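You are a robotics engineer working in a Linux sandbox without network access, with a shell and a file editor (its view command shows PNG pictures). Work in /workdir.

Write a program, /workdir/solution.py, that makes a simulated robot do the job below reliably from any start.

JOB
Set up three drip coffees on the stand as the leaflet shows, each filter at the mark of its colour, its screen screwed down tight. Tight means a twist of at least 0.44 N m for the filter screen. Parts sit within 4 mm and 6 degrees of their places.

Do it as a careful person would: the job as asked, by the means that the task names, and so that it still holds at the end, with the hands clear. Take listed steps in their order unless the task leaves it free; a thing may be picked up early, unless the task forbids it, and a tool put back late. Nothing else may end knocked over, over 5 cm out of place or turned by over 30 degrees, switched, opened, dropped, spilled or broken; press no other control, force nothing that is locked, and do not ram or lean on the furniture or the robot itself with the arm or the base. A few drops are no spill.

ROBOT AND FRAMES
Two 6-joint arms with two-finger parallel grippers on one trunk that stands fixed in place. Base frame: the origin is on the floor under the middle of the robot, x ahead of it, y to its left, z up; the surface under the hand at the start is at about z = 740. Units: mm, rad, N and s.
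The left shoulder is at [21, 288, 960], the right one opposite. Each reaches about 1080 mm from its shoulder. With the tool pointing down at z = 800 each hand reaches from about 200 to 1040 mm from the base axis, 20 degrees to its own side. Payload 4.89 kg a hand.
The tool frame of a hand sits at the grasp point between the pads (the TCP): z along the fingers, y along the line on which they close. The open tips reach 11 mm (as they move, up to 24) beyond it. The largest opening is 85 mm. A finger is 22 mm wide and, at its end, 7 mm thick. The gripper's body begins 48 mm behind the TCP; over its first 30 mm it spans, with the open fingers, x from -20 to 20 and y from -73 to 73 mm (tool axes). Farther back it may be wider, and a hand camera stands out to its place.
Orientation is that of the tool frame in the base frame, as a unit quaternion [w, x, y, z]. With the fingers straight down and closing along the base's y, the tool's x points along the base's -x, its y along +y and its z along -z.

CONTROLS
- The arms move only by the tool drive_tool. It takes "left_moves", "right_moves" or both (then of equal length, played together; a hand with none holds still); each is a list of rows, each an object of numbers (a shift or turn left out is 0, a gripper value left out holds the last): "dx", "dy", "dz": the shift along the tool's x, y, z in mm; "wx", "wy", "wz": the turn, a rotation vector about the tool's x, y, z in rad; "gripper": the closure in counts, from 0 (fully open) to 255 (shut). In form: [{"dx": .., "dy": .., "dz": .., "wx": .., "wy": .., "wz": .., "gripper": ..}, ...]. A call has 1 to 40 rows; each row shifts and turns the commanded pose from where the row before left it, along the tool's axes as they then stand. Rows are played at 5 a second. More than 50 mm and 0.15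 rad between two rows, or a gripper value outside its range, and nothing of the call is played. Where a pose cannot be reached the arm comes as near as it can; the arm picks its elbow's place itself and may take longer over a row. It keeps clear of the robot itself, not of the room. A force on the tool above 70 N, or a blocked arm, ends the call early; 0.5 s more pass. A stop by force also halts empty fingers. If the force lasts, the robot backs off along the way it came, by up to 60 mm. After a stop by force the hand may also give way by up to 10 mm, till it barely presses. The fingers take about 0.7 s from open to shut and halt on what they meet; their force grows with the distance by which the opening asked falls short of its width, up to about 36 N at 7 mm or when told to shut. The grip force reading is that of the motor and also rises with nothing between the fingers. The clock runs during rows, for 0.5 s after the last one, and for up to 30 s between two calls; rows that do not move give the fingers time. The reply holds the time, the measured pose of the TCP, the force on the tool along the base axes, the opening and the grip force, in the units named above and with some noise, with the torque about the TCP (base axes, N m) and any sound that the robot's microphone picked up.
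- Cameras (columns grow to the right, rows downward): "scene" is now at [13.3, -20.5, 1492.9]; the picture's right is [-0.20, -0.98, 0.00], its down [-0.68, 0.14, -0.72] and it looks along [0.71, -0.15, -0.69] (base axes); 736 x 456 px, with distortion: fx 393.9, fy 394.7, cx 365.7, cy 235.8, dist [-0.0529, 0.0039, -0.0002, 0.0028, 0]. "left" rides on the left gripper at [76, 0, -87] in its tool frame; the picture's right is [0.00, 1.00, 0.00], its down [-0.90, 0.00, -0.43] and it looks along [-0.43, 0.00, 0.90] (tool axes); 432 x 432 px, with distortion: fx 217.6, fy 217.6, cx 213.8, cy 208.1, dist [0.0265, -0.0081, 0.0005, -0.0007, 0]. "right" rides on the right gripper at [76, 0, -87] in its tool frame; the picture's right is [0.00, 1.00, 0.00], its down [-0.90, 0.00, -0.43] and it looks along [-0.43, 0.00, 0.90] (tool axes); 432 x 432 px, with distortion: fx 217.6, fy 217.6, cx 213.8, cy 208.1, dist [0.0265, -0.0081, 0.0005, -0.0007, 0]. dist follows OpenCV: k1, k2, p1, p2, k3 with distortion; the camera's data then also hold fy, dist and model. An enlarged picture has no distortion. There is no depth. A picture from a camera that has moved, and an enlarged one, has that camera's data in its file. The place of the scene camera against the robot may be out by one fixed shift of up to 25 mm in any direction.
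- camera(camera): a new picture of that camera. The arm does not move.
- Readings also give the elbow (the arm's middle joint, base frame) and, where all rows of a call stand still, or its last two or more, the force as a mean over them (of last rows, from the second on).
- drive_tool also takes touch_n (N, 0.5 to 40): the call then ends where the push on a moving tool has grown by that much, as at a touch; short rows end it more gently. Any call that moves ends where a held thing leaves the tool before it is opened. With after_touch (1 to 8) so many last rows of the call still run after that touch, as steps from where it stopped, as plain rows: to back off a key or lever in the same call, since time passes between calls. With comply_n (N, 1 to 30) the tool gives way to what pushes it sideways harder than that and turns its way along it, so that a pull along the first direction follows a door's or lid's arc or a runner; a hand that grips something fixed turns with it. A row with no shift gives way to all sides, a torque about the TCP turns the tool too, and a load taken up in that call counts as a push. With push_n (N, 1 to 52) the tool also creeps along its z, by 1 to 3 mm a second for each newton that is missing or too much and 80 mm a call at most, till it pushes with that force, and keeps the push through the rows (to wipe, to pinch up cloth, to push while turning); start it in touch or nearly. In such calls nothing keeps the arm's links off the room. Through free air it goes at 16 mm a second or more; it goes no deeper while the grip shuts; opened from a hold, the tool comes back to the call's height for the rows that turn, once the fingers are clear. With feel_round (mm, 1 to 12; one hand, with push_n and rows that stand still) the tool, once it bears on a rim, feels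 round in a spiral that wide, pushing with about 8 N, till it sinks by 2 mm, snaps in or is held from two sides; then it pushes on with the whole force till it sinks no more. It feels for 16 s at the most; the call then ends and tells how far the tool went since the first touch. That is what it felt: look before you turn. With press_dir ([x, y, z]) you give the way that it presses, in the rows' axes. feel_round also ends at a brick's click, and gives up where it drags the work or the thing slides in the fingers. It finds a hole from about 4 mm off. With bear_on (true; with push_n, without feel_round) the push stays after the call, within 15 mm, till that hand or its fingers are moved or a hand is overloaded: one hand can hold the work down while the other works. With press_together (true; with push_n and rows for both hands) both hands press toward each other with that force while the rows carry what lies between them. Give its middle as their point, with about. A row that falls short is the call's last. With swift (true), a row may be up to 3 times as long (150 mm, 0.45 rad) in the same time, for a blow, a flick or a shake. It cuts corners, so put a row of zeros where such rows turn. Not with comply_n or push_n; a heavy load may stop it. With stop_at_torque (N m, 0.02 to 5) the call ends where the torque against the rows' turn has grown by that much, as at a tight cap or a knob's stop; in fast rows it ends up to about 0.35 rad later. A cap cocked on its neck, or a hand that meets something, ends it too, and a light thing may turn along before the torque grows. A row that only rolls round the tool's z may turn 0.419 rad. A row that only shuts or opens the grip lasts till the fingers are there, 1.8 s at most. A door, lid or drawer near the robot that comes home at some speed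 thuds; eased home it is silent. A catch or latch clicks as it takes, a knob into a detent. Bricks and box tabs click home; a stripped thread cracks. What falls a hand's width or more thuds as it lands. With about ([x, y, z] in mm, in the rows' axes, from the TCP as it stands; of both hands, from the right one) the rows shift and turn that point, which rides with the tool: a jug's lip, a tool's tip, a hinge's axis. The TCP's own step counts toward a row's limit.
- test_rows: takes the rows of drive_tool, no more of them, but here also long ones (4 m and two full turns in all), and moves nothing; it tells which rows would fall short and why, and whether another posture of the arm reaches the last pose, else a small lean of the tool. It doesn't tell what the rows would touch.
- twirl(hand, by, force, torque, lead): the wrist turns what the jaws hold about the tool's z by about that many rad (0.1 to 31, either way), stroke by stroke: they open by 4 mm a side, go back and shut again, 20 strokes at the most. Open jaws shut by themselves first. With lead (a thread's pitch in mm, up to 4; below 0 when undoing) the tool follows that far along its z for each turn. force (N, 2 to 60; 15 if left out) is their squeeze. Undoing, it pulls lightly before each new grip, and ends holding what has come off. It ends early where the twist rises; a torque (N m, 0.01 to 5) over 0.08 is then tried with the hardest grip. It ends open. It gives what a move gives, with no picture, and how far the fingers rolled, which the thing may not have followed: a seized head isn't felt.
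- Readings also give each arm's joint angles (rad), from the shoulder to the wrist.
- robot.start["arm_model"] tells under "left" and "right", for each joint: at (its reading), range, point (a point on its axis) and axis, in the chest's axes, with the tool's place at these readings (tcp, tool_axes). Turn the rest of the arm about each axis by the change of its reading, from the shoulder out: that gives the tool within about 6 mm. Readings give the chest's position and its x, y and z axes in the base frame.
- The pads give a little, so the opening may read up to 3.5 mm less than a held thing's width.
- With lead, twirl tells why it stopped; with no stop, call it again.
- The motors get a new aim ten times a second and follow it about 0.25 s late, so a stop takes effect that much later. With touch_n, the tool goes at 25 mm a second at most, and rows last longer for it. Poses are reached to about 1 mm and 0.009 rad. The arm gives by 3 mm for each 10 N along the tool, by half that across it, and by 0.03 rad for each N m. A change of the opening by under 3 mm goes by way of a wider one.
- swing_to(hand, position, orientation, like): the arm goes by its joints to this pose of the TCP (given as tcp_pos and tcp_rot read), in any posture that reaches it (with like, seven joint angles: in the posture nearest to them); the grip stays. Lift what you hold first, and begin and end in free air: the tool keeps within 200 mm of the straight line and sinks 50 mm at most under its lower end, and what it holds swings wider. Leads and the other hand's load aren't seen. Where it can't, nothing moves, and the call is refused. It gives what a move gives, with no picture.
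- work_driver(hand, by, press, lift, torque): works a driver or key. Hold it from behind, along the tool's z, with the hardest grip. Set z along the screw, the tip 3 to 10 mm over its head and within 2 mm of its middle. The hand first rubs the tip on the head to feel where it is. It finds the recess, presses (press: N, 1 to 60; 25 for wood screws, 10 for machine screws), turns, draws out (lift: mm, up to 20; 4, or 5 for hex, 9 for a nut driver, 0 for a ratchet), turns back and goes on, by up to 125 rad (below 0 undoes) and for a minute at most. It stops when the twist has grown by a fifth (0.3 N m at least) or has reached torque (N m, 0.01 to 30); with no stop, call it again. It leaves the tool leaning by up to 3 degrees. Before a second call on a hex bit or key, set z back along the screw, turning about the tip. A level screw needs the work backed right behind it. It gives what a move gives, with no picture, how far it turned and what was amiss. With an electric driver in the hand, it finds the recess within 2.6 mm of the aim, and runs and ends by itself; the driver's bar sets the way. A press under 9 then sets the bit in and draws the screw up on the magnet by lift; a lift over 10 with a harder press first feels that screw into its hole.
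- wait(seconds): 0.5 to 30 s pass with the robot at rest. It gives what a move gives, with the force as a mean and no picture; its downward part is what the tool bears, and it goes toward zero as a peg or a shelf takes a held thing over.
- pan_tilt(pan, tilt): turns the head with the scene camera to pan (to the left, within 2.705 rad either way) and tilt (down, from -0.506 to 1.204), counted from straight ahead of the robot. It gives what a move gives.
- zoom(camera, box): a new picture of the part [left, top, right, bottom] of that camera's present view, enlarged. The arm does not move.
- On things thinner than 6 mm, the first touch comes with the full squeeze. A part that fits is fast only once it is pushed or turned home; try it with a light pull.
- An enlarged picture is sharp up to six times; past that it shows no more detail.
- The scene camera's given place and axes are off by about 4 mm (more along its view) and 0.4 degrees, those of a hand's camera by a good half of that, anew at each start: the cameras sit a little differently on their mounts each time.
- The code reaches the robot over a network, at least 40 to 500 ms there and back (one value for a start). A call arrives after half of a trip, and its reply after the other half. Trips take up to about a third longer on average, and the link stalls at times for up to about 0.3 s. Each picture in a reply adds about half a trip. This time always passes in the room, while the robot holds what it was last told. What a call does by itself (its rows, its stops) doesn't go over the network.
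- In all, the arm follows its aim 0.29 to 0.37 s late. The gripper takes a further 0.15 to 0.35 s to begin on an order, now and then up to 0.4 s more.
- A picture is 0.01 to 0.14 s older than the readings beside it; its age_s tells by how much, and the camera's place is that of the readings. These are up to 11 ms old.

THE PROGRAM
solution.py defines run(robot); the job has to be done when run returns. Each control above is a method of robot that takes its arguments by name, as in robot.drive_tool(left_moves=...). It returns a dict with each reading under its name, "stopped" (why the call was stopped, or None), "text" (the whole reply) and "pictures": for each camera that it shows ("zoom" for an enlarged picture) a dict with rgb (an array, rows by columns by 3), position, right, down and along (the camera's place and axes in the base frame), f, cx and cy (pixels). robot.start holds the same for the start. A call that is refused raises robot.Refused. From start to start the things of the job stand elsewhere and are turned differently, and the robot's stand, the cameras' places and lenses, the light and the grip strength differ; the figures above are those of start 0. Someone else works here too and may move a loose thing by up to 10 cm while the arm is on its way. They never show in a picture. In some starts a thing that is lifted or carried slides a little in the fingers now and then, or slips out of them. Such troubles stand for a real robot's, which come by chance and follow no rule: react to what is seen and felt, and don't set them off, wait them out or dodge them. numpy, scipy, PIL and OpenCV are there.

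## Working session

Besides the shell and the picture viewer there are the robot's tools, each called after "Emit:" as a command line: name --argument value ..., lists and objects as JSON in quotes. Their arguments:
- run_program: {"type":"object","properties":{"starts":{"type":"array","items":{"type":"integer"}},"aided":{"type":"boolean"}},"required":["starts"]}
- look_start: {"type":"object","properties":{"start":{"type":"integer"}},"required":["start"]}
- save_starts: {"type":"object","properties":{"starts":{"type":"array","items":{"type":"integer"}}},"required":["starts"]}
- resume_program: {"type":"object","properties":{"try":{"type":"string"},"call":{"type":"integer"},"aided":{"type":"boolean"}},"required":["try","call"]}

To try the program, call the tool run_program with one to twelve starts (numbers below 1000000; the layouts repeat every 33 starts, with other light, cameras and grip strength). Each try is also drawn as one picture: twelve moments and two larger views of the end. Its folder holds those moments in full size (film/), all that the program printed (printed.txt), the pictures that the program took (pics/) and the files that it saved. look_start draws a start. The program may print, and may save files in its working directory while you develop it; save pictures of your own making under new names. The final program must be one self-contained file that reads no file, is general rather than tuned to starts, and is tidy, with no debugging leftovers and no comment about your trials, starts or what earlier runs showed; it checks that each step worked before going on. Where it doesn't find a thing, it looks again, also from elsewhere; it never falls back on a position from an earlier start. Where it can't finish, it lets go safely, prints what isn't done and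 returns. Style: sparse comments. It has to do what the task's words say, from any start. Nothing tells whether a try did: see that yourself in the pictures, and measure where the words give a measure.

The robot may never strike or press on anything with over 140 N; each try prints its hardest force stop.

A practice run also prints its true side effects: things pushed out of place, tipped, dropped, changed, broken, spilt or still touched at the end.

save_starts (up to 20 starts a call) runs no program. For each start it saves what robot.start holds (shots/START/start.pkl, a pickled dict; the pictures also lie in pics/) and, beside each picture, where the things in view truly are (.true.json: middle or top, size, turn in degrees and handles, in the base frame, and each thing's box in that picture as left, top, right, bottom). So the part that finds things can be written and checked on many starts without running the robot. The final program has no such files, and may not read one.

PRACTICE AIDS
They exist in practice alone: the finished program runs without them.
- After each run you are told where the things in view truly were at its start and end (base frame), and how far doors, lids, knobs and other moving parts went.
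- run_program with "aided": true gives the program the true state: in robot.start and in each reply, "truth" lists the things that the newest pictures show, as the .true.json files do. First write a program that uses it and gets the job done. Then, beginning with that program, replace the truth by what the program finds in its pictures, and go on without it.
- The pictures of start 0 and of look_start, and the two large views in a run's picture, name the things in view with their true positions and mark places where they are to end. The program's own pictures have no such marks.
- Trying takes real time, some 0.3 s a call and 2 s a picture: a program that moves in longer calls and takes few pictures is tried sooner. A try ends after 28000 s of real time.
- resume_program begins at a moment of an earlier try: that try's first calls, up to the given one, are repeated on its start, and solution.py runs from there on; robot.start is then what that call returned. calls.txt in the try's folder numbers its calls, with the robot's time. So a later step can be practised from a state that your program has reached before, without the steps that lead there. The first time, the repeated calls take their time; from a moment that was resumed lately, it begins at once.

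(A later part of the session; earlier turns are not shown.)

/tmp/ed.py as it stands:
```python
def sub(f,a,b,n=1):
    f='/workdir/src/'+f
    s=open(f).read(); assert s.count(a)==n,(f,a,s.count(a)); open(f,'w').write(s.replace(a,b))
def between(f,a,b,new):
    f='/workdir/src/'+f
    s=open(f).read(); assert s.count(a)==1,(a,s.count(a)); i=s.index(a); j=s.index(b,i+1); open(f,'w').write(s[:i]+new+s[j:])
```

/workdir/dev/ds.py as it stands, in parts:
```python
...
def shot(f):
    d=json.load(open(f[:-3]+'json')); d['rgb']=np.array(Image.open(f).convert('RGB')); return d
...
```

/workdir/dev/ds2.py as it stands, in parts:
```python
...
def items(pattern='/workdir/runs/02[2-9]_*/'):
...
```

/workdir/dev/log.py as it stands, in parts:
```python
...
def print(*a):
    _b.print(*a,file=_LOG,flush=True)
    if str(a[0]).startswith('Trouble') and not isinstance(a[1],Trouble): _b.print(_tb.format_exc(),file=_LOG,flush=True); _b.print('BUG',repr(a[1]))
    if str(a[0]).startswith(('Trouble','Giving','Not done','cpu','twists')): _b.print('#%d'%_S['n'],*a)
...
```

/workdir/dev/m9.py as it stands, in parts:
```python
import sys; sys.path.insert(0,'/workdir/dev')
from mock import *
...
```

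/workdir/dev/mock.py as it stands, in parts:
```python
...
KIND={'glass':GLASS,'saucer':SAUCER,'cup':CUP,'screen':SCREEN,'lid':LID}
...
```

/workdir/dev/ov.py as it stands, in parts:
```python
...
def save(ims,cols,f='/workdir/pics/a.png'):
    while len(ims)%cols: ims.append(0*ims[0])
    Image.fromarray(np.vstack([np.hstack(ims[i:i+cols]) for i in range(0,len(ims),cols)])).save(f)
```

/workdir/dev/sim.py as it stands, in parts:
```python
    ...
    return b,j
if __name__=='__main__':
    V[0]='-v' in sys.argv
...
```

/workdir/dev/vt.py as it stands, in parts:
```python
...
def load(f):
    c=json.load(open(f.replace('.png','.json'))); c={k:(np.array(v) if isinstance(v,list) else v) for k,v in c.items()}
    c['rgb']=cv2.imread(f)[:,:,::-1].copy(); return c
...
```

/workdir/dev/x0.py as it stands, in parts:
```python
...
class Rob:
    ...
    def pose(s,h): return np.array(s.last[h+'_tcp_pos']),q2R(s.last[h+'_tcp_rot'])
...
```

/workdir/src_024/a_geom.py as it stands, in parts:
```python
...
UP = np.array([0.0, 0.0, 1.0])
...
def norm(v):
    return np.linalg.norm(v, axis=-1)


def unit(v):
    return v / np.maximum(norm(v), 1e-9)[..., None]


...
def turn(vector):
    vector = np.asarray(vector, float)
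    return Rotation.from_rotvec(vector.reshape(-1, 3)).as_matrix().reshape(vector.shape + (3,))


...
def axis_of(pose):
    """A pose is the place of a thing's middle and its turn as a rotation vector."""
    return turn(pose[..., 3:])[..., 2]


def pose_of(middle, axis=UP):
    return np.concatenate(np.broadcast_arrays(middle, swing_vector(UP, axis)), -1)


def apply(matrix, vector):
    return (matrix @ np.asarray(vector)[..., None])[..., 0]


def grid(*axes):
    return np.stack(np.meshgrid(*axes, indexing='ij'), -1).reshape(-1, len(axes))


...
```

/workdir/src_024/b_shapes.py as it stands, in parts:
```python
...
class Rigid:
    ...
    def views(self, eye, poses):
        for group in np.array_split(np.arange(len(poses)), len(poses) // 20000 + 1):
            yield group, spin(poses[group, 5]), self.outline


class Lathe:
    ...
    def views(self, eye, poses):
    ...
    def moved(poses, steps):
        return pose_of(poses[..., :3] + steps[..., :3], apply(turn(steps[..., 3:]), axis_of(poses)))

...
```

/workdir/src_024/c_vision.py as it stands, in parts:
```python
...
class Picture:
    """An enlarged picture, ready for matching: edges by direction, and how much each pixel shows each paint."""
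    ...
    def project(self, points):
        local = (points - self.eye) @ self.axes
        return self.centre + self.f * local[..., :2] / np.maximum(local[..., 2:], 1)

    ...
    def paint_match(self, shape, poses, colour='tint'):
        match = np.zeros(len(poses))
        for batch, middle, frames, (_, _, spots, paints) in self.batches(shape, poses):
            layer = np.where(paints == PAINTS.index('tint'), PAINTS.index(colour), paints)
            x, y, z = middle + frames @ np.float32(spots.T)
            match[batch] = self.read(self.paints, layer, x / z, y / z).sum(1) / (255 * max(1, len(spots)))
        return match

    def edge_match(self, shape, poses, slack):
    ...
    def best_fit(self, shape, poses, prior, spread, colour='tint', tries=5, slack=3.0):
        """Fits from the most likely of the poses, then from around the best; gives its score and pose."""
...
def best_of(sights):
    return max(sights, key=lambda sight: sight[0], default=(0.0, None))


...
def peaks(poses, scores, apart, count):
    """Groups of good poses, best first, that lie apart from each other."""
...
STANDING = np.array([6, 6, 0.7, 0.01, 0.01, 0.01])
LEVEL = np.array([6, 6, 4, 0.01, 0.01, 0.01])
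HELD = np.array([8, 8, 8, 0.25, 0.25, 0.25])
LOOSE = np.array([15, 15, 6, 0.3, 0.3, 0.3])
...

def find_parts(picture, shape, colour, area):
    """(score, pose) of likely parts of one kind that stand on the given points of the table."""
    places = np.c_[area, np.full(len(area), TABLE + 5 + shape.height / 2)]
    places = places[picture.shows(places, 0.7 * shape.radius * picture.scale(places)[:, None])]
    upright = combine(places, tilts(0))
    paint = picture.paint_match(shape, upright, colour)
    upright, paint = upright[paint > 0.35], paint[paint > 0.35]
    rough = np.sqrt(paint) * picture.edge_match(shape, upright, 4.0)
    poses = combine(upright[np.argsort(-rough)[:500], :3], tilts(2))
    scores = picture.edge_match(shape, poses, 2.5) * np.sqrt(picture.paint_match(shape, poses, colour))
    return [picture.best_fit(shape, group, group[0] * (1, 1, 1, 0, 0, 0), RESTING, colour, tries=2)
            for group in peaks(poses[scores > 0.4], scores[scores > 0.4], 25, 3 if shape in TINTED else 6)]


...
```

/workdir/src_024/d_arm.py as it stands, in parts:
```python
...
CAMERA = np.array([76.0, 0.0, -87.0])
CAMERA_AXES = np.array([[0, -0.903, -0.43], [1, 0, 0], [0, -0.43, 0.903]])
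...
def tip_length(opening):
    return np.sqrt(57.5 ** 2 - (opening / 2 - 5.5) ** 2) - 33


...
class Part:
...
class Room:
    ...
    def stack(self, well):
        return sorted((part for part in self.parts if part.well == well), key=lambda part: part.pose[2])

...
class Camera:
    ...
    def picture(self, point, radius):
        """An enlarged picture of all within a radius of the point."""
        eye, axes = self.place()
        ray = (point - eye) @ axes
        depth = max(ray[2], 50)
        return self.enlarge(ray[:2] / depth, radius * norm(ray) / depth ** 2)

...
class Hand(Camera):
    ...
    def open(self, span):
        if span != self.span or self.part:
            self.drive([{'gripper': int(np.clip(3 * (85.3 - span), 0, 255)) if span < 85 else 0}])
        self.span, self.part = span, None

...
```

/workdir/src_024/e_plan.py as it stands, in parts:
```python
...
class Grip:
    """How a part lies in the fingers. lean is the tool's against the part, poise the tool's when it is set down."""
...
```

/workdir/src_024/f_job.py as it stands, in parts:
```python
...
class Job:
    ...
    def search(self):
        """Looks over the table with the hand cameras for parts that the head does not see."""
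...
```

```bash
cd /workdir && grep -B42 "^Trouble: the screen does not go" runs/024_start12/log.txt | cut -c1-170; grep -h -A3 "  screwing" runs/024_*/log.txt | grep "screwing\|feel" | paste - - | awk '{$1=$1};1' | cut -c1-170
```

```text
  #258 refine LOOSE blue saucer 0.80 [ 878.1 -158.4  827.4] moved [0.1 0.7 0.9] tilt 1.6 truth d=[0.1 0.6 0.4] tilt 0
  #260 refine HELD blue cup 0.80 [ 877.  -157.8  881.8] moved [-0.4 -0.1  1. ] tilt 1.0 truth d=[-0.   0.2 -0.2] tilt 1
    held [-3.2 -0.2 20.5] [ 20.3   0.6 -53.6] open 54.4
    aim [ 0.77 -0.32]
    #267 feel right False short [ 0.2 -0.8  0.3] F [-0.1, -0.6, -0.4]
    aim [-0.53 -0.52]
    #273 feel right True short [-1.   0.1  5.2] F [0.7, 0.1, -0.2]
  #276 refine STANDING blue cup 0.97 [ 878.2 -157.3  852.1] moved [0.1 1.1 0.1] tilt 0.4 truth d=[0.2 0.7 0.1] tilt 0
  #276 refine LOOSE blue cup 0.97 [ 878.2 -157.3  852. ] moved [0.1 1.1 0. ] tilt 0.5 truth d=[0.2 0.7 0. ] tilt 0
  504/ 887 #276 carry screen cost 4.9 0
  504/ 887 #276 PICK screen [ 884. -396.  766.] right head 30 lean 10 
  #280 refine LOOSE screen 0.93 [ 879.7 -393.8  769.3] moved [0.  0.3 0.6] tilt 0.2 truth d=[0.7 1.2 0.3] tilt 0
  #280 refine LEVEL screen 0.93 [ 879.7 -393.8  769.3] moved [0. 0. 0.] tilt 0.2 truth d=[0.7 1.2 0.3] tilt 0
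    #282 feel right False short [-1.4  0.4 -0.8] F [-0.9, 0.4, -0.2]
    close right 16 True 16.0
  518/ 907 #284 PLACE screen [847.3  25.9 871. ] 0 head 60
  #286 refine STANDING red cup 0.97 [847.4  25.6 852. ] moved [ 0.1 -0.3  0. ] tilt 0.3 truth d=[0.4 0.6 0. ] tilt 0
  #286 refine LOOSE red cup 0.97 [847.4  25.7 852. ] moved [ 0.1 -0.2  0. ] tilt 0.4 truth d=[0.4 0.7 0. ] tilt 0
  #288 refine HELD screen 0.62 [852.6  33.1 928.3] moved [ 5.6  7.9 12. ] tilt 2.4 truth d=[ 5.6  9.1 11.3] tilt 1
    held [ 7.7  1.  24. ] [  7.8   1.3 -56.8] open 16.0
    aim [-0.53  0.65]
    #295 feel right True short [ 0.5  0.8 12.7] F [0.8, -0.5, 1.6]
  #297 refine HELD screen 0.58 [845.1  21.9 908.7] moved [-1.6 -3.   0.4] tilt 5.0 truth d=[ 6.1  9.9 10.7] tilt 18
    held [ 4.4  1.1 23.2] [ 12.3   1.1 -55.9] open 16.0
    aim [0.22 0.02]
    #299 feel right True short [ 1.8  0.4 10.5] F [0.0, 0.1, 2.0]
  #301 refine HELD screen 0.44 [850.2  30.8 918.4] moved [3.5 6.6 6.6] tilt 8.2 truth d=[12.2 19.8 14.4] tilt 44
    held [13.1  1.  18.5] [  4.8   1.2 -57.1] open 15.4
    aim [-0.29  0.28]
    #308 feel right True short [ 0.4 -0.2 19.5] F [0.5, -0.3, -0.9]
  #310 refine HELD screen 0.53 [839.8  17.  909. ] moved [-6.7 -9.  -2.1] tilt 2.2 truth d=[ 6.8 13.   9. ] tilt 53
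    held [ 1.8 -0.3 19.6] [  5.3  -0.7 -57. ] open 15.4
    aim [-0.01  0.59]
    #317 feel right True short [-0.2 -0.1 19.4] F [0.1, -0.1, 0.8]
  #319 refine HELD screen 0.55 [847.   25.3 908.1] moved [-0.2  0.1 -2.9] tilt 9.0 truth d=[ 7.  12.3  6.1] tilt 53
    held [ 1.6 -0.5 22.5] [ -4.   -2.4 -57.1] open 15.4
    aim [-1.22  0.01]
    #326 feel right True short [ 0.1 -0.5 14. ] F [-1.0, -0.2, -0.4]
  #328 refine HELD screen 0.49 [844.6  19.9 911.3] moved [-2.5 -5.4  6.5] tilt 7.0 truth d=[ 4.6  7.9 11.3] tilt 57
    held [-4.2  0.  15.8] [ -5.7  -1.9 -57. ] open 15.4
    aim [-0.33 -0.03]
    #334 feel right True short [-0.1  0.9 25.8] F [0.5, 0.8, 0.4]
Trouble: the screen does not go home
screwing 13.1 right holder z [ 0.14 -0.96 -0.24] [ -2. -332.] -222 #295 feel left False short [ 1.3 -1.7 -2.3] F [-0.1, -0.1, 0.1]
screwing 11.3 right holder z [ 0.14 -0.96 -0.24] [ -10. -340.] -260 #389 feel left False short [-1.6 -0.2 -1.5] F [-0.1, 0.3, 0.0]
screwing 10.4 right holder z [ 0.51 -0.82 -0.24] [ -8. -338.] -198 #472 feel left False short [-0.5 -0.7 -0.5] F [-0.2, -0.2, 0.5]
screwing 14.0 right holder z [ 0.74 -0.63 -0.24] [ 9. -321.] -181 #322 feel left False short [ 0. -0.9 -0.3] F [-0.6, -0.1, 0.4]
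screwing 10.8 right holder z [ 0.8 -0.55 -0.24] [ 7. -323.] -193 #431 feel left False short [ 1. -0.1 -1.2] F [-0.8, -0.2, -0.3]
screwing 10.5 right holder z [ 0.93 -0.27 -0.24] [ -6. -336.] -156 #527 feel left False short [ 0. -0.7 -2.8] F [0.0, -0.9, -0.6]
screwing 14.8 right holder z [ 0.21 -0.95 -0.24] [ 3. -327.] -217 #298 feel left False short [ 1.4 -1. 0.3] F [0.3, 0.2, -0.2]
screwing 11.6 right holder z [ 0.21 -0.95 -0.24] [ 4. -326.] -246 #400 feel left False short [-1. -0.8 -0.2] F [-0.4, 0.0, -1.1]
screwing 10.5 right holder z [ 0.58 -0.78 -0.24] [ -3. -333.] -213 #509 feel left False short [-0.5 0.3 -1.3] F [-0.2, -1.0, 0.3]
screwing 13.2 left holder z [ 0.97 0.05 -0.24] [323. -7.] 223 #419 feel right False short [ 1.9 -0.3 -2. ] F [0.7, 0.1, 0.3]
screwing 13.3 left holder z [ 0.94 -0.25 -0.24] [323. -7.] 203 #442 feel right False short [0.7 0.2 0.8] F [-0.3, -0.2, 0.4]
screwing 12.9 right holder z [ 0.96 0.16 -0.24] [ 4. -326.] -106 #545 feel left False short [-0.1 0. -0.5] F [0.1, 0.0, 0.8]
screwing 13.7 right holder z [ 0.97 0.05 -0.24] [ -2. -332.] -112 #641 feel left False short [1.1 1.5 0. ] F [1.0, -0.3, 0.8]
screwing 33.7 right holder z [ 0.97 0.05 -0.24] [ -2. -332.] -112 #658 feel left False short [ 0.4 0.4 -0.1] F [1.3, -0.1, 0.1]
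screwing 12.0 right holder z [ 0.89 -0.39 -0.24] [ 7. -323.] -183 #296 feel left False short [0.6 0. 0.4] F [-0.8, -0.8, 0.6]
screwing 11.3 right holder z [ 0.96 0.11 -0.24] [ 1. -329.] -159 #410 feel left False short [ 1.2 0.8 -0.6] F [-0.1, 0.3, 0.4]
screwing 31.3 right holder z [ 0.96 0.11 -0.24] [ 1. -329.] -159 #434 feel left False short [-0.6 -1.9 0.3] F [0.5, 0.1, -0.6]
screwing 11.4 right holder z [ 0.97 -0.1 -0.24] [ -5. -335.] -165 #551 feel left False short [-1.1 1.1 -0.7] F [0.2, 0.1, 0.0]
screwing 12.3 left holder z [ 0.92 -0.3 -0.24] [323. -7.] 183 #284 feel right False short [3. 0.9 0.6] F [-0.2, 0.0, 0.1]
screwing 11.5 right holder z [ 0.97 0. -0.24] [ 5. -325.] -115 #391 feel left False short [ 0.7 -0.4 0.8] F [0.5, 1.5, 1.0]
screwing 11.3 right holder z [ 0.97 0. -0.24] [ -2. -332.] -142 #529 feel left False short [ 1.5 -0.6 0.5] F [0.4, 0.4, -0.2]
screwing 13.0 left holder z [ 0.97 0.04 -0.24] [323. -7.] 203 #335 feel right False short [ 0.7 -1. -0.7] F [-0.5, 0.6, 1.1]
screwing 12.7 right holder z [ 0.96 0.14 -0.24] [ 4. -326.] -156 #438 feel left False short [ 0.4 -0.3 0.1] F [-0.1, 0.0, -0.1]
screwing 13.2 right holder z [ 0.97 0.04 -0.24] [ -2. -332.] -112 #538 feel left False short [0.2 0. 1.1] F [0.3, 1.0, -0.2]
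screwing 33.2 right holder z [ 0.97 0.04 -0.24] [ -2. -332.] -112 #559 feel left False short [ 0.8 0. -0.1] F [0.8, 0.2, 0.3]
screwing 12.1 right holder z [ 0.72 -0.65 -0.24] [ 7. -323.] -183 #271 feel left False short [-0.3 -0.8 -0.3] F [-0.1, 0.3, -0.1]
screwing 12.8 right holder z [ 0.96 -0.11 -0.24] [ 1. -329.] -149 #364 feel left False short [0.8 0.4 1.3] F [-0.4, 0.2, -0.7]
screwing 15.3 right holder z [ 0.97 0.1 -0.24] [ -5. -335.] -135 #485 feel left False short [0.4 0.7 0.7] F [-0.4, 0.8, 1.0]
screwing 14.3 left holder z [ 0.97 -0.1 -0.24] [323. -7.] 213 #316 feel right False short [ 0. -0.5 -0.6] F [1.5, 0.2, 0.2]
screwing 12.2 right holder z [ 0.97 0. -0.24] [ 4. -326.] -116 #409 feel left False short [0.3 0.4 0.2] F [0.8, 0.0, -0.5]
screwing 11.5 right holder z [ 0.97 -0.1 -0.24] [ -2. -332.] -122 #491 feel left False short [-0.5 -0.2 -0.6] F [-0.1, 0.4, -0.3]
screwing 12.1 left holder z [ 0.97 -0.1 -0.24] [323. -7.] 73 #272 feel right False short [ 1.5 -0.2 0.4] F [-0.1, -0.4, -0.1]
screwing 11.5 right holder z [ 0.97 0. -0.24] [ 4. -326.] -116 #361 feel left False short [ 0.2 0.6 -1.1] F [-0.6, -0.2, 0.0]
screwing 11.3 right holder z [ 0.97 0. -0.24] [ -2. -332.] -142 #463 feel left False short [ 1.6 -0.1 -0.7] F [0.5, -0.9, 0.2]
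screwing 11.2 right holder z [ 0.78 -0.57 -0.24] [ 4. -326.] -196 #315 feel left False short [ 0.9 -1.4 -1. ] F [0.7, -0.7, -0.7]
screwing 11.1 right holder z [ 0.96 -0.1 -0.24] [ -2. -332.] -122 #410 feel left False short [ 0.6 1. -0.1] F [-0.7, -0.2, -0.2]
screwing 14.2 right holder z [ 0.96 -0.1 -0.24] [ -8. -338.] -148 #552 feel left False short [-0.3 -0.2 -0.9] F [-0.5, -0.3, 0.3]
screwing 14.5 left holder z [ 0.96 -0.11 -0.24] [323. -7.] 213 #342 feel right False short [-0.7 0.7 -0.8] F [-0.3, 1.0, 0.0]
screwing 14.8 left holder z [ 0.88 -0.4 -0.24] [323. -7.] 193 #371 feel right False short [0.1 0.9 0.7] F [-1.0, 0.2, 1.1]
screwing 12.1 right holder z [ 0.97 0. -0.24] [ 4. -326.] -116 #483 feel left False short [ 1.3 1.8 -1. ] F [-0.1, -1.2, 0.7]
screwing 11.4 right holder z [ 0.96 -0.11 -0.24] [ -2. -332.] -122 #582 feel left False short [ 1.5 0.8 -1. ] F [0.8, -0.2, 0.1]
```

```bash
cd /workdir && cat > dev/t11.py <<'E'
import sys; sys.path.insert(0,'/workdir/dev')
from mock import *
import ds2
from PIL import Image
np.set_printoptions(suppress=True,precision=1,linewidth=200)
def part(name):
    w=name.split(); return Part(KIND[w[-1]],w[0] if len(w)>1 else 'tint',None)
def draw(im,P,shape,pose,col):
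    _,(fr,),(pts,_,_,_)=next(shape.views(P.eye,pose[None]))
    for u,v in P.project(pose[:3]+pts@fr.T): cv2.circle(im,(int(u*1.5),int(v*1.5)),1,col,-1)
if __name__=='__main__':
    run=sys.argv[1]; ns=[int(a) for a in sys.argv[2:]]; ims=[]
    for it in ds2.items('/workdir/runs/%s/'%run):
        if it['n'] in ns:
            ns.remove(it['n'])
            sh=ds2.shot(it['file']); P=Picture(sh,it['mount']); p=part(it['name']); im=cv2.resize(sh['rgb'],None,fx=1.5,fy=1.5)
            ims.append(im.copy())
            draw(im,P,p.shape,pose_of(it['est']),(255,0,255)); draw(im,P,p.shape,pose_of(it['truth']),(0,255,0)); ims.append(im)
            print(it['n'],it['file'],it['score'],P.edge_match(p.shape,np.array([pose_of(it['est']),pose_of(it['truth'])]),0.5),P.paint_match(p.shape,np.array([pose_of(it['est']),pose_of(it['truth'])])))
    Image.fromarray(np.concatenate([np.concatenate(ims[i:i+2],1) for i in range(0,len(ims),2)])).save('/tmp/v.png')
E
python dev/t11.py 024_start12 288; python - <<'E'
import sys; sys.path.insert(0,'/workdir/dev')
import ds2,numpy as np
for it in ds2.items('/workdir/runs/02[34]_*/'):
    e=it['est']-it['truth']
    if it['spread']=='HELD' and (np.linalg.norm(e)>2.2 or it['score']<0.5 or np.linalg.norm(it['est']-it['prior'])>3 or it['ttilt']>4 or abs(it['tilt']-it['ttilt'])>3): print(it['run'],it['n'],it['name'],it['lean'],it['score'],'err',e.round(1),'moved',(it['est']-it['prior']).round(1),it['tilt'],it['ttilt'])
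E
```

```text
288 /workdir/runs/024_start12/pics/327_zoom.png 0.62 [0.5 0.5] [1. 1.]
023_start13 592 red lid 38.0 0.35 err [0.4 0.2 0.3] moved [ 0.3  0.6 -0.2] 0.7 1
023_start5 147 red saucer 30.0 0.86 err [ 0.5 -0.1  0.1] moved [0.4 1.2 0.9] 10.2 10
023_start5 301 screen 10.0 0.8 err [1.4 0.  0.9] moved [ 0.1 -0.5 -3.9] 1.7 2
024_start1 90 glass 10.0 0.85 err [-0.5  0.   0.8] moved [-0.8 -0.1  6.2] 0.5 0
024_start1 690 red lid 0.0 0.61 err [-0.6  0.3  0.5] moved [-0.7 -0.4  0.3] 2.7 5
024_start10 222 gold cup 0.0 0.67 err [-1.6  1.  -1.3] moved [-0.7  0.2 -0.6] 0.6 0
024_start12 288 screen 10.0 0.62 err [ 5.6  9.1 11.3] moved [ 5.6  7.9 12. ] 2.4 1
024_start12 297 screen 10.0 0.58 err [ 6.1  9.9 10.7] moved [-1.6 -3.   0.4] 5.0 18
024_start12 301 screen 10.0 0.44 err [12.2 19.8 14.4] moved [3.5 6.6 6.6] 8.2 44
024_start12 310 screen 10.0 0.53 err [ 6.8 13.   9. ] moved [-6.7 -9.  -2.1] 2.2 53
024_start12 319 screen 10.0 0.55 err [ 7.  12.3  6.1] moved [-0.2  0.1 -2.9] 9.0 53
024_start12 328 screen 10.0 0.49 err [ 4.6  7.9 11.3] moved [-2.5 -5.4  6.5] 7.0 57
024_start12 339 screen 10.0 0.34 err [ 1.4  0.  16.5] moved [-1.9 -6.1  5.3] 7.3 53
024_start17 202 blue cup 0.0 0.72 err [-1.5  1.6 -0.5] moved [-0.7  1.   0.1] 0.8 0
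```

View /tmp/v.png

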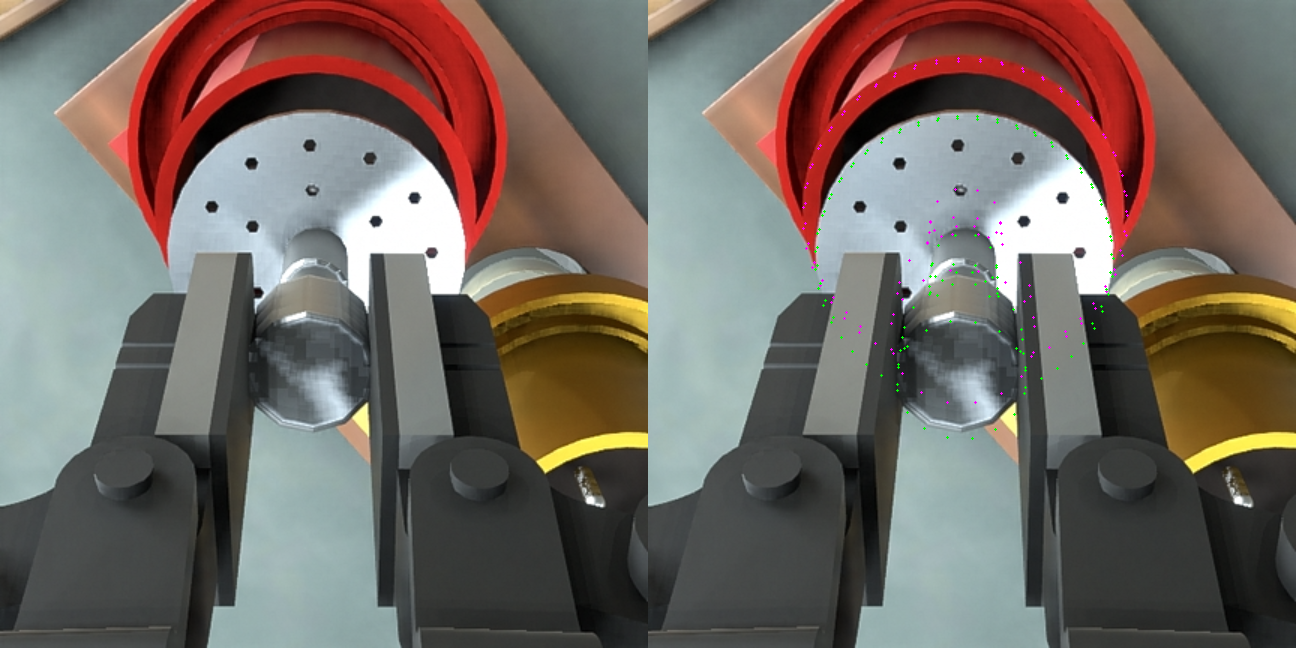

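```bash
cd /workdir && cat > dev/off.py <<'E'
"""Offsets of each part from its well's axis, true and as estimated."""
import sys,re,glob; import numpy as np
np.set_printoptions(suppress=True,precision=1,linewidth=220,floatmode='fixed',sign=' ')
vec=lambda s:np.array([float(x) for x in s.split()])
rows=[];est=[]
for f in sys.argv[1:]:
    W={}; well=None
    for l in open(f):
        m=re.search(r'PLACE (.*?) \[(.*)\] (\w+) head',l)
        if m: carried=m[1].split()[-1]; well=m[3]
        if 'REVIEW' in l or 'PICK' in l: well=None
        if well in(None,'None'): continue
        m=re.search(r'#\d+ stand \[(.*?)\] truth d=\[(.*?)\]',l)
        if m:
            s=vec(m[1]); d=vec(m[2]); x=(int(well)-1)*94; W.setdefault(well,{})['sd']=d[:2]
        m=re.match(r'\s+#(\d+) refine STANDING (.*?) (-?\d\.\d\d) \[(.*?)\] moved \[(.*?)\] tilt (\S+) truth d=\[(.*?)\]',l)
        if m:
            n=m[2].split()[-1]; e=vec(m[4])[:2]; key=n if n==carried else n+'@'+carried
            W[well][key]=(e,e-vec(m[7])[:2])
            if key=='glass': W[well]['axis']=e-vec(m[5])[:2]
    for w,D in sorted(W.items()):
        K=['glass','saucer','cup','cup@lid','lid']
        if all(k in D for k in K):
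            t=np.array([D[k][1]-(D['axis']-D['sd']) for k in K]); e=np.array([D[k][0]-D['axis'] for k in K]); rows.append(t); est.append(e)
            print(f.split('/')[1],w,'true',*t,'|',np.linalg.norm(t,axis=1))
R=np.array(rows); print('rms true',np.sqrt((R**2).sum(-1).mean(0)),'max',np.linalg.norm(R,axis=-1).max(0),'steps',np.sqrt((np.diff(R,axis=1)**2).sum(-1).mean(0)))
R=np.array(est); print('rms est',np.sqrt((R**2).sum(-1).mean(0)),'max',np.linalg.norm(R,axis=-1).max(0),'steps',np.sqrt((np.diff(R,axis=1)**2).sum(-1).mean(0)))
E
python dev/off.py runs/024_*/log.txt; python - <<'E'
import sys; sys.path.insert(0,'/workdir/dev')
import ds2,numpy as np,collections
np.set_printoptions(suppress=True,precision=2)
G=collections.defaultdict(list)
from mock import *
for it in ds2.items('/workdir/runs/024_*/'):
    e=it['est']-it['truth']
    if norm(e)>5 or it['ctx']!='place' or it['spread'] not in('HELD','STANDING'): continue
    d=json.load(open(it['file'][:-3]+'json')); ray=unit(it['truth']-d['position']); right=np.array(d['right']); dn=np.cross(ray,right)
    G[it['spread'],it['name'].split()[-1]].append((e@ray,e@right,e@dn,e[2],norm(e[:2])))
for k,v in sorted(G.items()): v=np.array(v); print(k,len(v),'ray,right,down,z,|xy| mean',v.mean(0),'sd',v.std(0))
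E
```

```text
024_start0 0 true [ 0.3 -2.7] [-0.7 -2.7] [ 0.3 -1.7] [-1.7 -1.7] [-1.7 -2.7] | [ 2.7  2.8  1.7  2.4  3.2]
024_start0 1 true [-0.7  0.0] [-1.7  1.0] [-0.7  0.0] [-2.7  0.0] [-2.7  0.0] | [ 0.7  2.0  0.7  2.7  2.7]
024_start0 2 true [ 0.3 -0.3] [-0.7 -1.3] [-1.7 -1.3] [-0.7 -1.3] [ 0.3 -0.3] | [ 0.4  1.5  2.1  1.5  0.4]
024_start1 0 true [-0.3 -0.4] [ 0.7 -0.4] [ 0.7 -0.4] [ 0.7 -0.4] [ 0.7  0.6] | [ 0.5  0.8  0.8  0.8  0.9]
024_start1 1 true [-1.0  0.8] [-2.0  1.8] [-1.0  2.8] [-1.0  2.8] [-2.0  2.8] | [ 1.3  2.7  3.0  3.0  3.4]
024_start1 2 true [ 1.3  1.1] [ 0.3  0.1] [ 2.3  0.1] [ 1.3  0.1] [ 3.3  0.1] | [ 1.7  0.3  2.3  1.3  3.3]
024_start10 0 true [ 0.7 -0.9] [ 0.7  0.1] [ 0.7  0.1] [ 0.7  1.1] [ 0.7  2.1] | [ 1.1  0.7  0.7  1.3  2.2]
024_start10 1 true [ 1.1  1.0] [ 2.1  0.0] [ 3.1  0.0] [ 1.1  0.0] [ 1.1  0.0] | [ 1.5  2.1  3.1  1.1  1.1]
024_start10 2 true [ 0.5  0.5] [-0.5 -0.5] [-0.5  0.5] [-1.5 -0.5] [-1.5 -0.5] | [ 0.7  0.7  0.7  1.6  1.6]
024_start12 0 true [ 0.1 -0.1] [ 0.1  0.9] [-0.9 -0.1] [ 0.1  0.9] [ 1.1  1.9] | [ 0.1  0.9  0.9  0.9  2.2]
024_start12 1 true [ 0.1  0.7] [-0.9  0.7] [-0.9  2.7] [ 0.1  1.7] [ 0.1  1.7] | [ 0.7  1.1  2.8  1.7  1.7]
024_start12 2 true [-1.0  0.5] [-0.0  1.5] [-0.0  2.5] [-0.0  3.5] [-0.0  2.5] | [ 1.1  1.5  2.5  3.5  2.5]
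024_start14 0 true [ 0.5  0.9] [ 1.5  1.9] [ 0.5  0.9] [ 1.5  0.9] [ 1.5 -0.1] | [ 1.0  2.4  1.0  1.7  1.5]
024_start14 1 true [-1.1 -0.1] [-1.1  0.9] [-1.1  2.9] [ 1.9  0.9] [ 0.9  0.9] | [ 1.1  1.4  3.1  2.1  1.3]
024_start14 2 true [-0.2  0.0] [-0.2 -1.0] [-0.2 -1.0] [-1.2  0.0] [-0.2  1.0] | [ 0.2  1.0  1.0  1.2  1.0]
024_start15 0 true [-0.2 -0.9] [-0.2 -0.9] [ 0.8 -2.9] [ 1.8 -1.9] [ 0.8 -2.9] | [ 0.9  0.9  3.0  2.6  3.0]
024_start15 1 true [ 0.1  0.0] [-0.9  1.0] [-0.9  2.0] [-0.9  3.0] [-0.9  3.0] | [ 0.1  1.3  2.2  3.1  3.1]
024_start15 2 true [ 0.2  0.1] [-0.8  1.1] [-0.8  1.1] [ 1.2 -0.9] [ 0.2 -1.9] | [ 0.2  1.4  1.4  1.5  1.9]
024_start16 0 true [ 0.1 -1.1] [-0.9 -1.1] [-1.9 -0.1] [-0.9 -1.1] [-0.9 -1.1] | [ 1.1  1.4  1.9  1.4  1.4]
024_start16 1 true [ 0.1 -0.2] [ 0.1  0.8] [ 0.1 -0.2] [ 1.1 -0.2] [ 1.1 -0.2] | [ 0.2  0.8  0.2  1.1  1.1]
024_start16 2 true [ 0.1 -0.2] [ 0.1 -0.2] [ 0.1 -0.2] [ 0.1 -0.2] [ 0.1 -1.2] | [ 0.2  0.2  0.2  0.2  1.2]
024_start17 0 true [-1.6  0.0] [ 0.4  1.0] [ 1.4  1.0] [ 0.4  0.0] [ 0.4  1.0] | [ 1.6  1.1  1.7  0.4  1.1]
024_start17 1 true [-1.1 -1.0] [-1.1 -1.0] [-1.1 -1.0] [-0.1  0.0] [ 0.9  0.0] | [ 1.5  1.5  1.5  0.1  0.9]
024_start17 2 true [-0.3  0.0] [-0.3  0.0] [ 0.7 -1.0] [ 0.7 -1.0] [ 0.7 -1.0] | [ 0.3  0.3  1.2  1.2  1.2]
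024_start18 0 true [ 0.5 -0.0] [ 0.5  1.0] [ 1.5 -0.0] [ 2.5 -1.0] [ 3.5 -0.0] | [ 0.5  1.1  1.5  2.7  3.5]
024_start18 1 true [ 0.0  0.0] [ 1.0  0.0] [ 2.0  1.0] [ 2.0  1.0] [ 1.0  2.0] | [ 0.0  1.0  2.2  2.2  2.2]
024_start18 2 true [ 0.5 -1.1] [ 0.5 -0.1] [ 0.5 -0.1] [ 1.5 -1.1] [ 1.5 -0.1] | [ 1.2  0.5  0.5  1.9  1.5]
024_start19 0 true [ 0.5  0.0] [ 0.5 -1.0] [ 0.5 -1.0] [ 0.5  0.0] [ 0.5  0.0] | [ 0.5  1.1  1.1  0.5  0.5]
024_start19 1 true [ 0.0 -1.0] [ 0.0 -1.0] [ 1.0 -2.0] [ 1.0 -1.0] [ 2.0 -1.0] | [ 1.0  1.0  2.2  1.4  2.2]
024_start19 2 true [-0.2  0.9] [-0.2 -0.1] [ 0.8 -1.1] [-0.2 -1.1] [ 0.8 -1.1] | [ 0.9  0.2  1.4  1.1  1.4]
024_start2 0 true [-0.5  0.0] [-0.5  1.0] [ 0.5  1.0] [-0.5  0.0] [ 0.5  0.0] | [ 0.5  1.1  1.1  0.5  0.5]
024_start2 1 true [-0.0 -0.9] [ 1.0 -1.9] [ 1.0 -2.9] [ 1.0 -1.9] [ 2.0 -0.9] | [ 0.9  2.1  3.1  2.1  2.2]
024_start2 2 true [-0.7  0.0] [-1.7 -1.0] [-0.7  1.0] [ 0.3  0.0] [ 0.3  0.0] | [ 0.7  2.0  1.2  0.3  0.3]
024_start7 0 true [-0.5 -1.0] [ 0.5  0.0] [ 1.5 -1.0] [ 1.5 -1.0] [ 2.5  0.0] | [ 1.1  0.5  1.8  1.8  2.5]
024_start7 1 true [ 0.0 -0.9] [ 1.0  0.1] [ 1.0  0.1] [ 2.0  2.1] [ 3.0  2.1] | [ 0.9  1.0  1.0  2.9  3.7]
024_start7 2 true [ 0.8 -2.0] [ 0.8 -1.0] [-1.2 -1.0] [-1.2  0.0] [-1.2  0.0] | [ 2.2  1.3  1.6  1.2  1.2]
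rms true [ 1.1  1.4  1.8  1.8  2.1] max [ 2.7  2.8  3.1  3.5  3.7] steps [ 1.2  1.3  1.4  1.0]
rms est [ 0.8  1.3  1.8  2.0  2.2] max [ 1.8  2.2  3.2  3.7  3.9] steps [ 1.0  1.3  1.3  0.8]
('HELD', 'cup') 36 ray,right,down,z,|xy| mean [ 0.62 -0.02  0.35 -0.33  0.94] sd [0.71 0.38 0.66 0.52 0.58]
('HELD', 'glass') 36 ray,right,down,z,|xy| mean [ 0.18 -0.13  0.31 -0.09  0.62] sd [0.38 0.5  0.32 0.41 0.29]
('HELD', 'lid') 47 ray,right,down,z,|xy| mean [0.06 0.01 0.15 0.02 0.62] sd [0.47 0.5  0.49 0.5  0.31]
('HELD', 'saucer') 36 ray,right,down,z,|xy| mean [0.11 0.08 0.25 0.03 0.7 ] sd [0.34 0.44 0.56 0.37 0.29]
('HELD', 'screen') 36 ray,right,down,z,|xy| mean [-0.29  0.12  0.2   0.36  0.63] sd [0.6  0.46 0.5  0.59 0.31]
('STANDING', 'cup') 109 ray,right,down,z,|xy| mean [-0.01  0.01  0.06  0.05  0.62] sd [0.32 0.41 0.54 0.26 0.32]
('STANDING', 'glass') 72 ray,right,down,z,|xy| mean [ 0.17 -0.01  0.23 -0.14  0.6 ] sd [0.19 0.44 0.43 0.19 0.29]
('STANDING', 'lid') 36 ray,right,down,z,|xy| mean [ 0.26  0.09  0.24 -0.15  0.65] sd [0.39 0.4  0.45 0.32 0.33]
('STANDING', 'saucer') 72 ray,right,down,z,|xy| mean [ 0.2   0.12  0.04 -0.18  0.58] sd [0.25 0.4  0.46 0.23 0.28]
```

```bash
cd /workdir && python - <<'E'
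import sys; sys.path.insert(0,'/tmp')
from ed import *
sub('c_vision.py',"""def find_parts(""",'''def find_held(picture, part, pose, pinch, across):
    """(score, pose) of a part between the pads. It is likelier to have stayed than to have slid or turned there."""
    shape, slide = part.shape, np.stack([unit(np.cross(across, UP)), UP])
    near = np.arange(-2, 3)
    stayed = picture.best_fit(shape, shape.moved(pose, grid(near, near, near, [0], [0], [0])), pose, SNUG,
                              part.colour, slack=1.5)
    turns = np.outer(np.arange(-1.1, 1.15, 0.1), across)
    slides = grid(*[np.arange(-12, 13, 2)] * 2) @ slide
    poses = np.concatenate([pose_of(pinch + apply(r, pose[:3] - pinch) + slides, r @ axis_of(pose))
                            for r in turn(turns)])
    scores = picture.edge_match(shape, poses, 1.5) * np.sqrt(picture.paint_match(shape, poses, part.colour))
    slid = [picture.best_fit(shape, group, group[0], SNUG, part.colour, tries=2, slack=1.5)
            for group in peaks(poses, scores, 4, 4)]
    return best_of([stayed] + [(score - 0.05, pose) for score, pose in slid])


def find_parts(''')
sub('c_vision.py',"HELD = np.array([8, 8, 8, 0.25, 0.25, 0.25])","SNUG = np.array([3, 3, 3, 0.08, 0.08, 0.08])")
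E
cat > dev/t12.py <<'E'
import sys; sys.path.insert(0,'/workdir/dev')
from mock import *
import ds2
from t11 import part
np.set_printoptions(suppress=True,precision=1,linewidth=200)
rng=np.random.default_rng(int(sys.argv[1])); out=[]; T=0
its=[it for it in ds2.items('/workdir/runs/02[34]_*/') if it['spread']=='HELD']
for it in its[int(sys.argv[1])::2]:
    P=Picture(ds2.shot(it['file']),it['mount']); p=part(it['name'])
    R=P.given[1]@CAMERA_AXES.T; tcp=P.given[0]-R@CAMERA; w=Grip.USUAL[p.shape][0]; pinch=tcp+R[:,2]*(tip_length(w)-7)
    row=[]
    for mode in (0,1):
        prior=pose_of(it['prior'])
        if mode:
            if it['ttilt']>4: continue
            r=turn(R[:,1]*rng.uniform(-.8,.8)); prior=pose_of(pinch+r@(it['truth']-pinch)+R@(rng.uniform(-6,6,3)*(1,0,1)),r@UP)
        t=time.time(); s,o=find_held(P,p,prior,pinch,R[:,1]); T+=time.time()-t
        e=o[:3]-it['truth']; tl=np.degrees(norm(o[3:])); out.append((mode,norm(e),norm(e[:2]),abs(tl-it['ttilt']),s,norm(it['est']-it['truth'])))
        if norm(e)>2.5 or abs(tl-it['ttilt'])>4 or it['ttilt']>8: print(it['run'],it['n'],it['name'],it['lean'],'mode',mode,'%.2f'%s,e,'tilt %.0f/%d'%(tl,it['ttilt']),'was',it['score'],it['est']-it['truth'],flush=True)
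a=np.array(out)
for m in (0,1): print(m,(a[:,0]==m).sum(),np.median(a[a[:,0]==m],0).round(2).tolist(),np.percentile(a[a[:,0]==m],90,axis=0).round(2).tolist())
print(T/len(a))
E
export OMP_NUM_THREADS=1 OPENBLAS_NUM_THREADS=1; (timeout 550 python dev/t12.py 0 > /tmp/a0 2>&1 &  timeout 550 python dev/t12.py 1 > /tmp/a1 2>&1; wait); cat /tmp/a0 /tmp/a1
```

```text
024_start1 629 blue lid 10.0 mode 1 0.50 [-0.5 -1.1 -3.5] tilt 3/3 was 0.6 [-0.3 -0.5 -0.2]
024_start12 297 screen 10.0 mode 0 0.59 [0.4 0.9 0.3] tilt 18/18 was 0.58 [ 6.1  9.9 10.7]
024_start12 310 screen 10.0 mode 0 0.42 [ 9.1 18.7 17.1] tilt 6/53 was 0.53 [ 6.8 13.   9. ]
024_start12 328 screen 10.0 mode 0 0.47 [1.1 1.9 2. ] tilt 56/57 was 0.49 [ 4.6  7.9 11.3]
024_start15 681 gold lid 0.0 mode 1 0.50 [ 0.2 -1.6 -2.7] tilt 3/0 was 0.53 [ 0.5 -0.7 -0.5]
0 134 [0.0, 0.84, 0.7, 0.47, 0.81, 0.85] [0.0, 1.49, 1.2, 1.73, 0.87, 1.52]
1 131 [1.0, 0.85, 0.65, 0.47, 0.76, 0.84] [1.0, 1.51, 1.14, 1.84, 0.82, 1.49]
0.7921822197032424
023_start5 147 red saucer 30.0 mode 0 0.81 [ 0.4 -0.1 -0.2] tilt 10/10 was 0.86 [ 0.5 -0.1  0.1]
024_start12 301 screen 10.0 mode 0 0.54 [10.2 16.2  4.7] tilt 3/44 was 0.44 [12.2 19.8 14.4]
024_start12 319 screen 10.0 mode 0 0.56 [ 8.8 14.5  6.2] tilt 2/53 was 0.55 [ 7.  12.3  6.1]
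024_start12 339 screen 10.0 mode 0 0.50 [1.2 2.3 3.4] tilt 51/53 was 0.34 [ 1.4  0.  16.5]
024_start12 518 screen 20.0 mode 1 0.57 [ 2.8 -5.8 16.8] tilt 0/0 was 0.65 [-0.4 -0.4 -0.3]
024_start14 659 gold lid 0.0 mode 1 0.51 [ 0.8 -0.8 -2.3] tilt 2/1 was 0.59 [0.9 0.1 0.1]
0 134 [0.0, 0.78, 0.65, 0.43, 0.81, 0.77] [0.0, 1.53, 1.45, 0.94, 0.88, 1.58]
1 129 [1.0, 0.76, 0.65, 0.5, 0.76, 0.77] [1.0, 1.51, 1.27, 1.02, 0.83, 1.47]
0.7917657442419248
```

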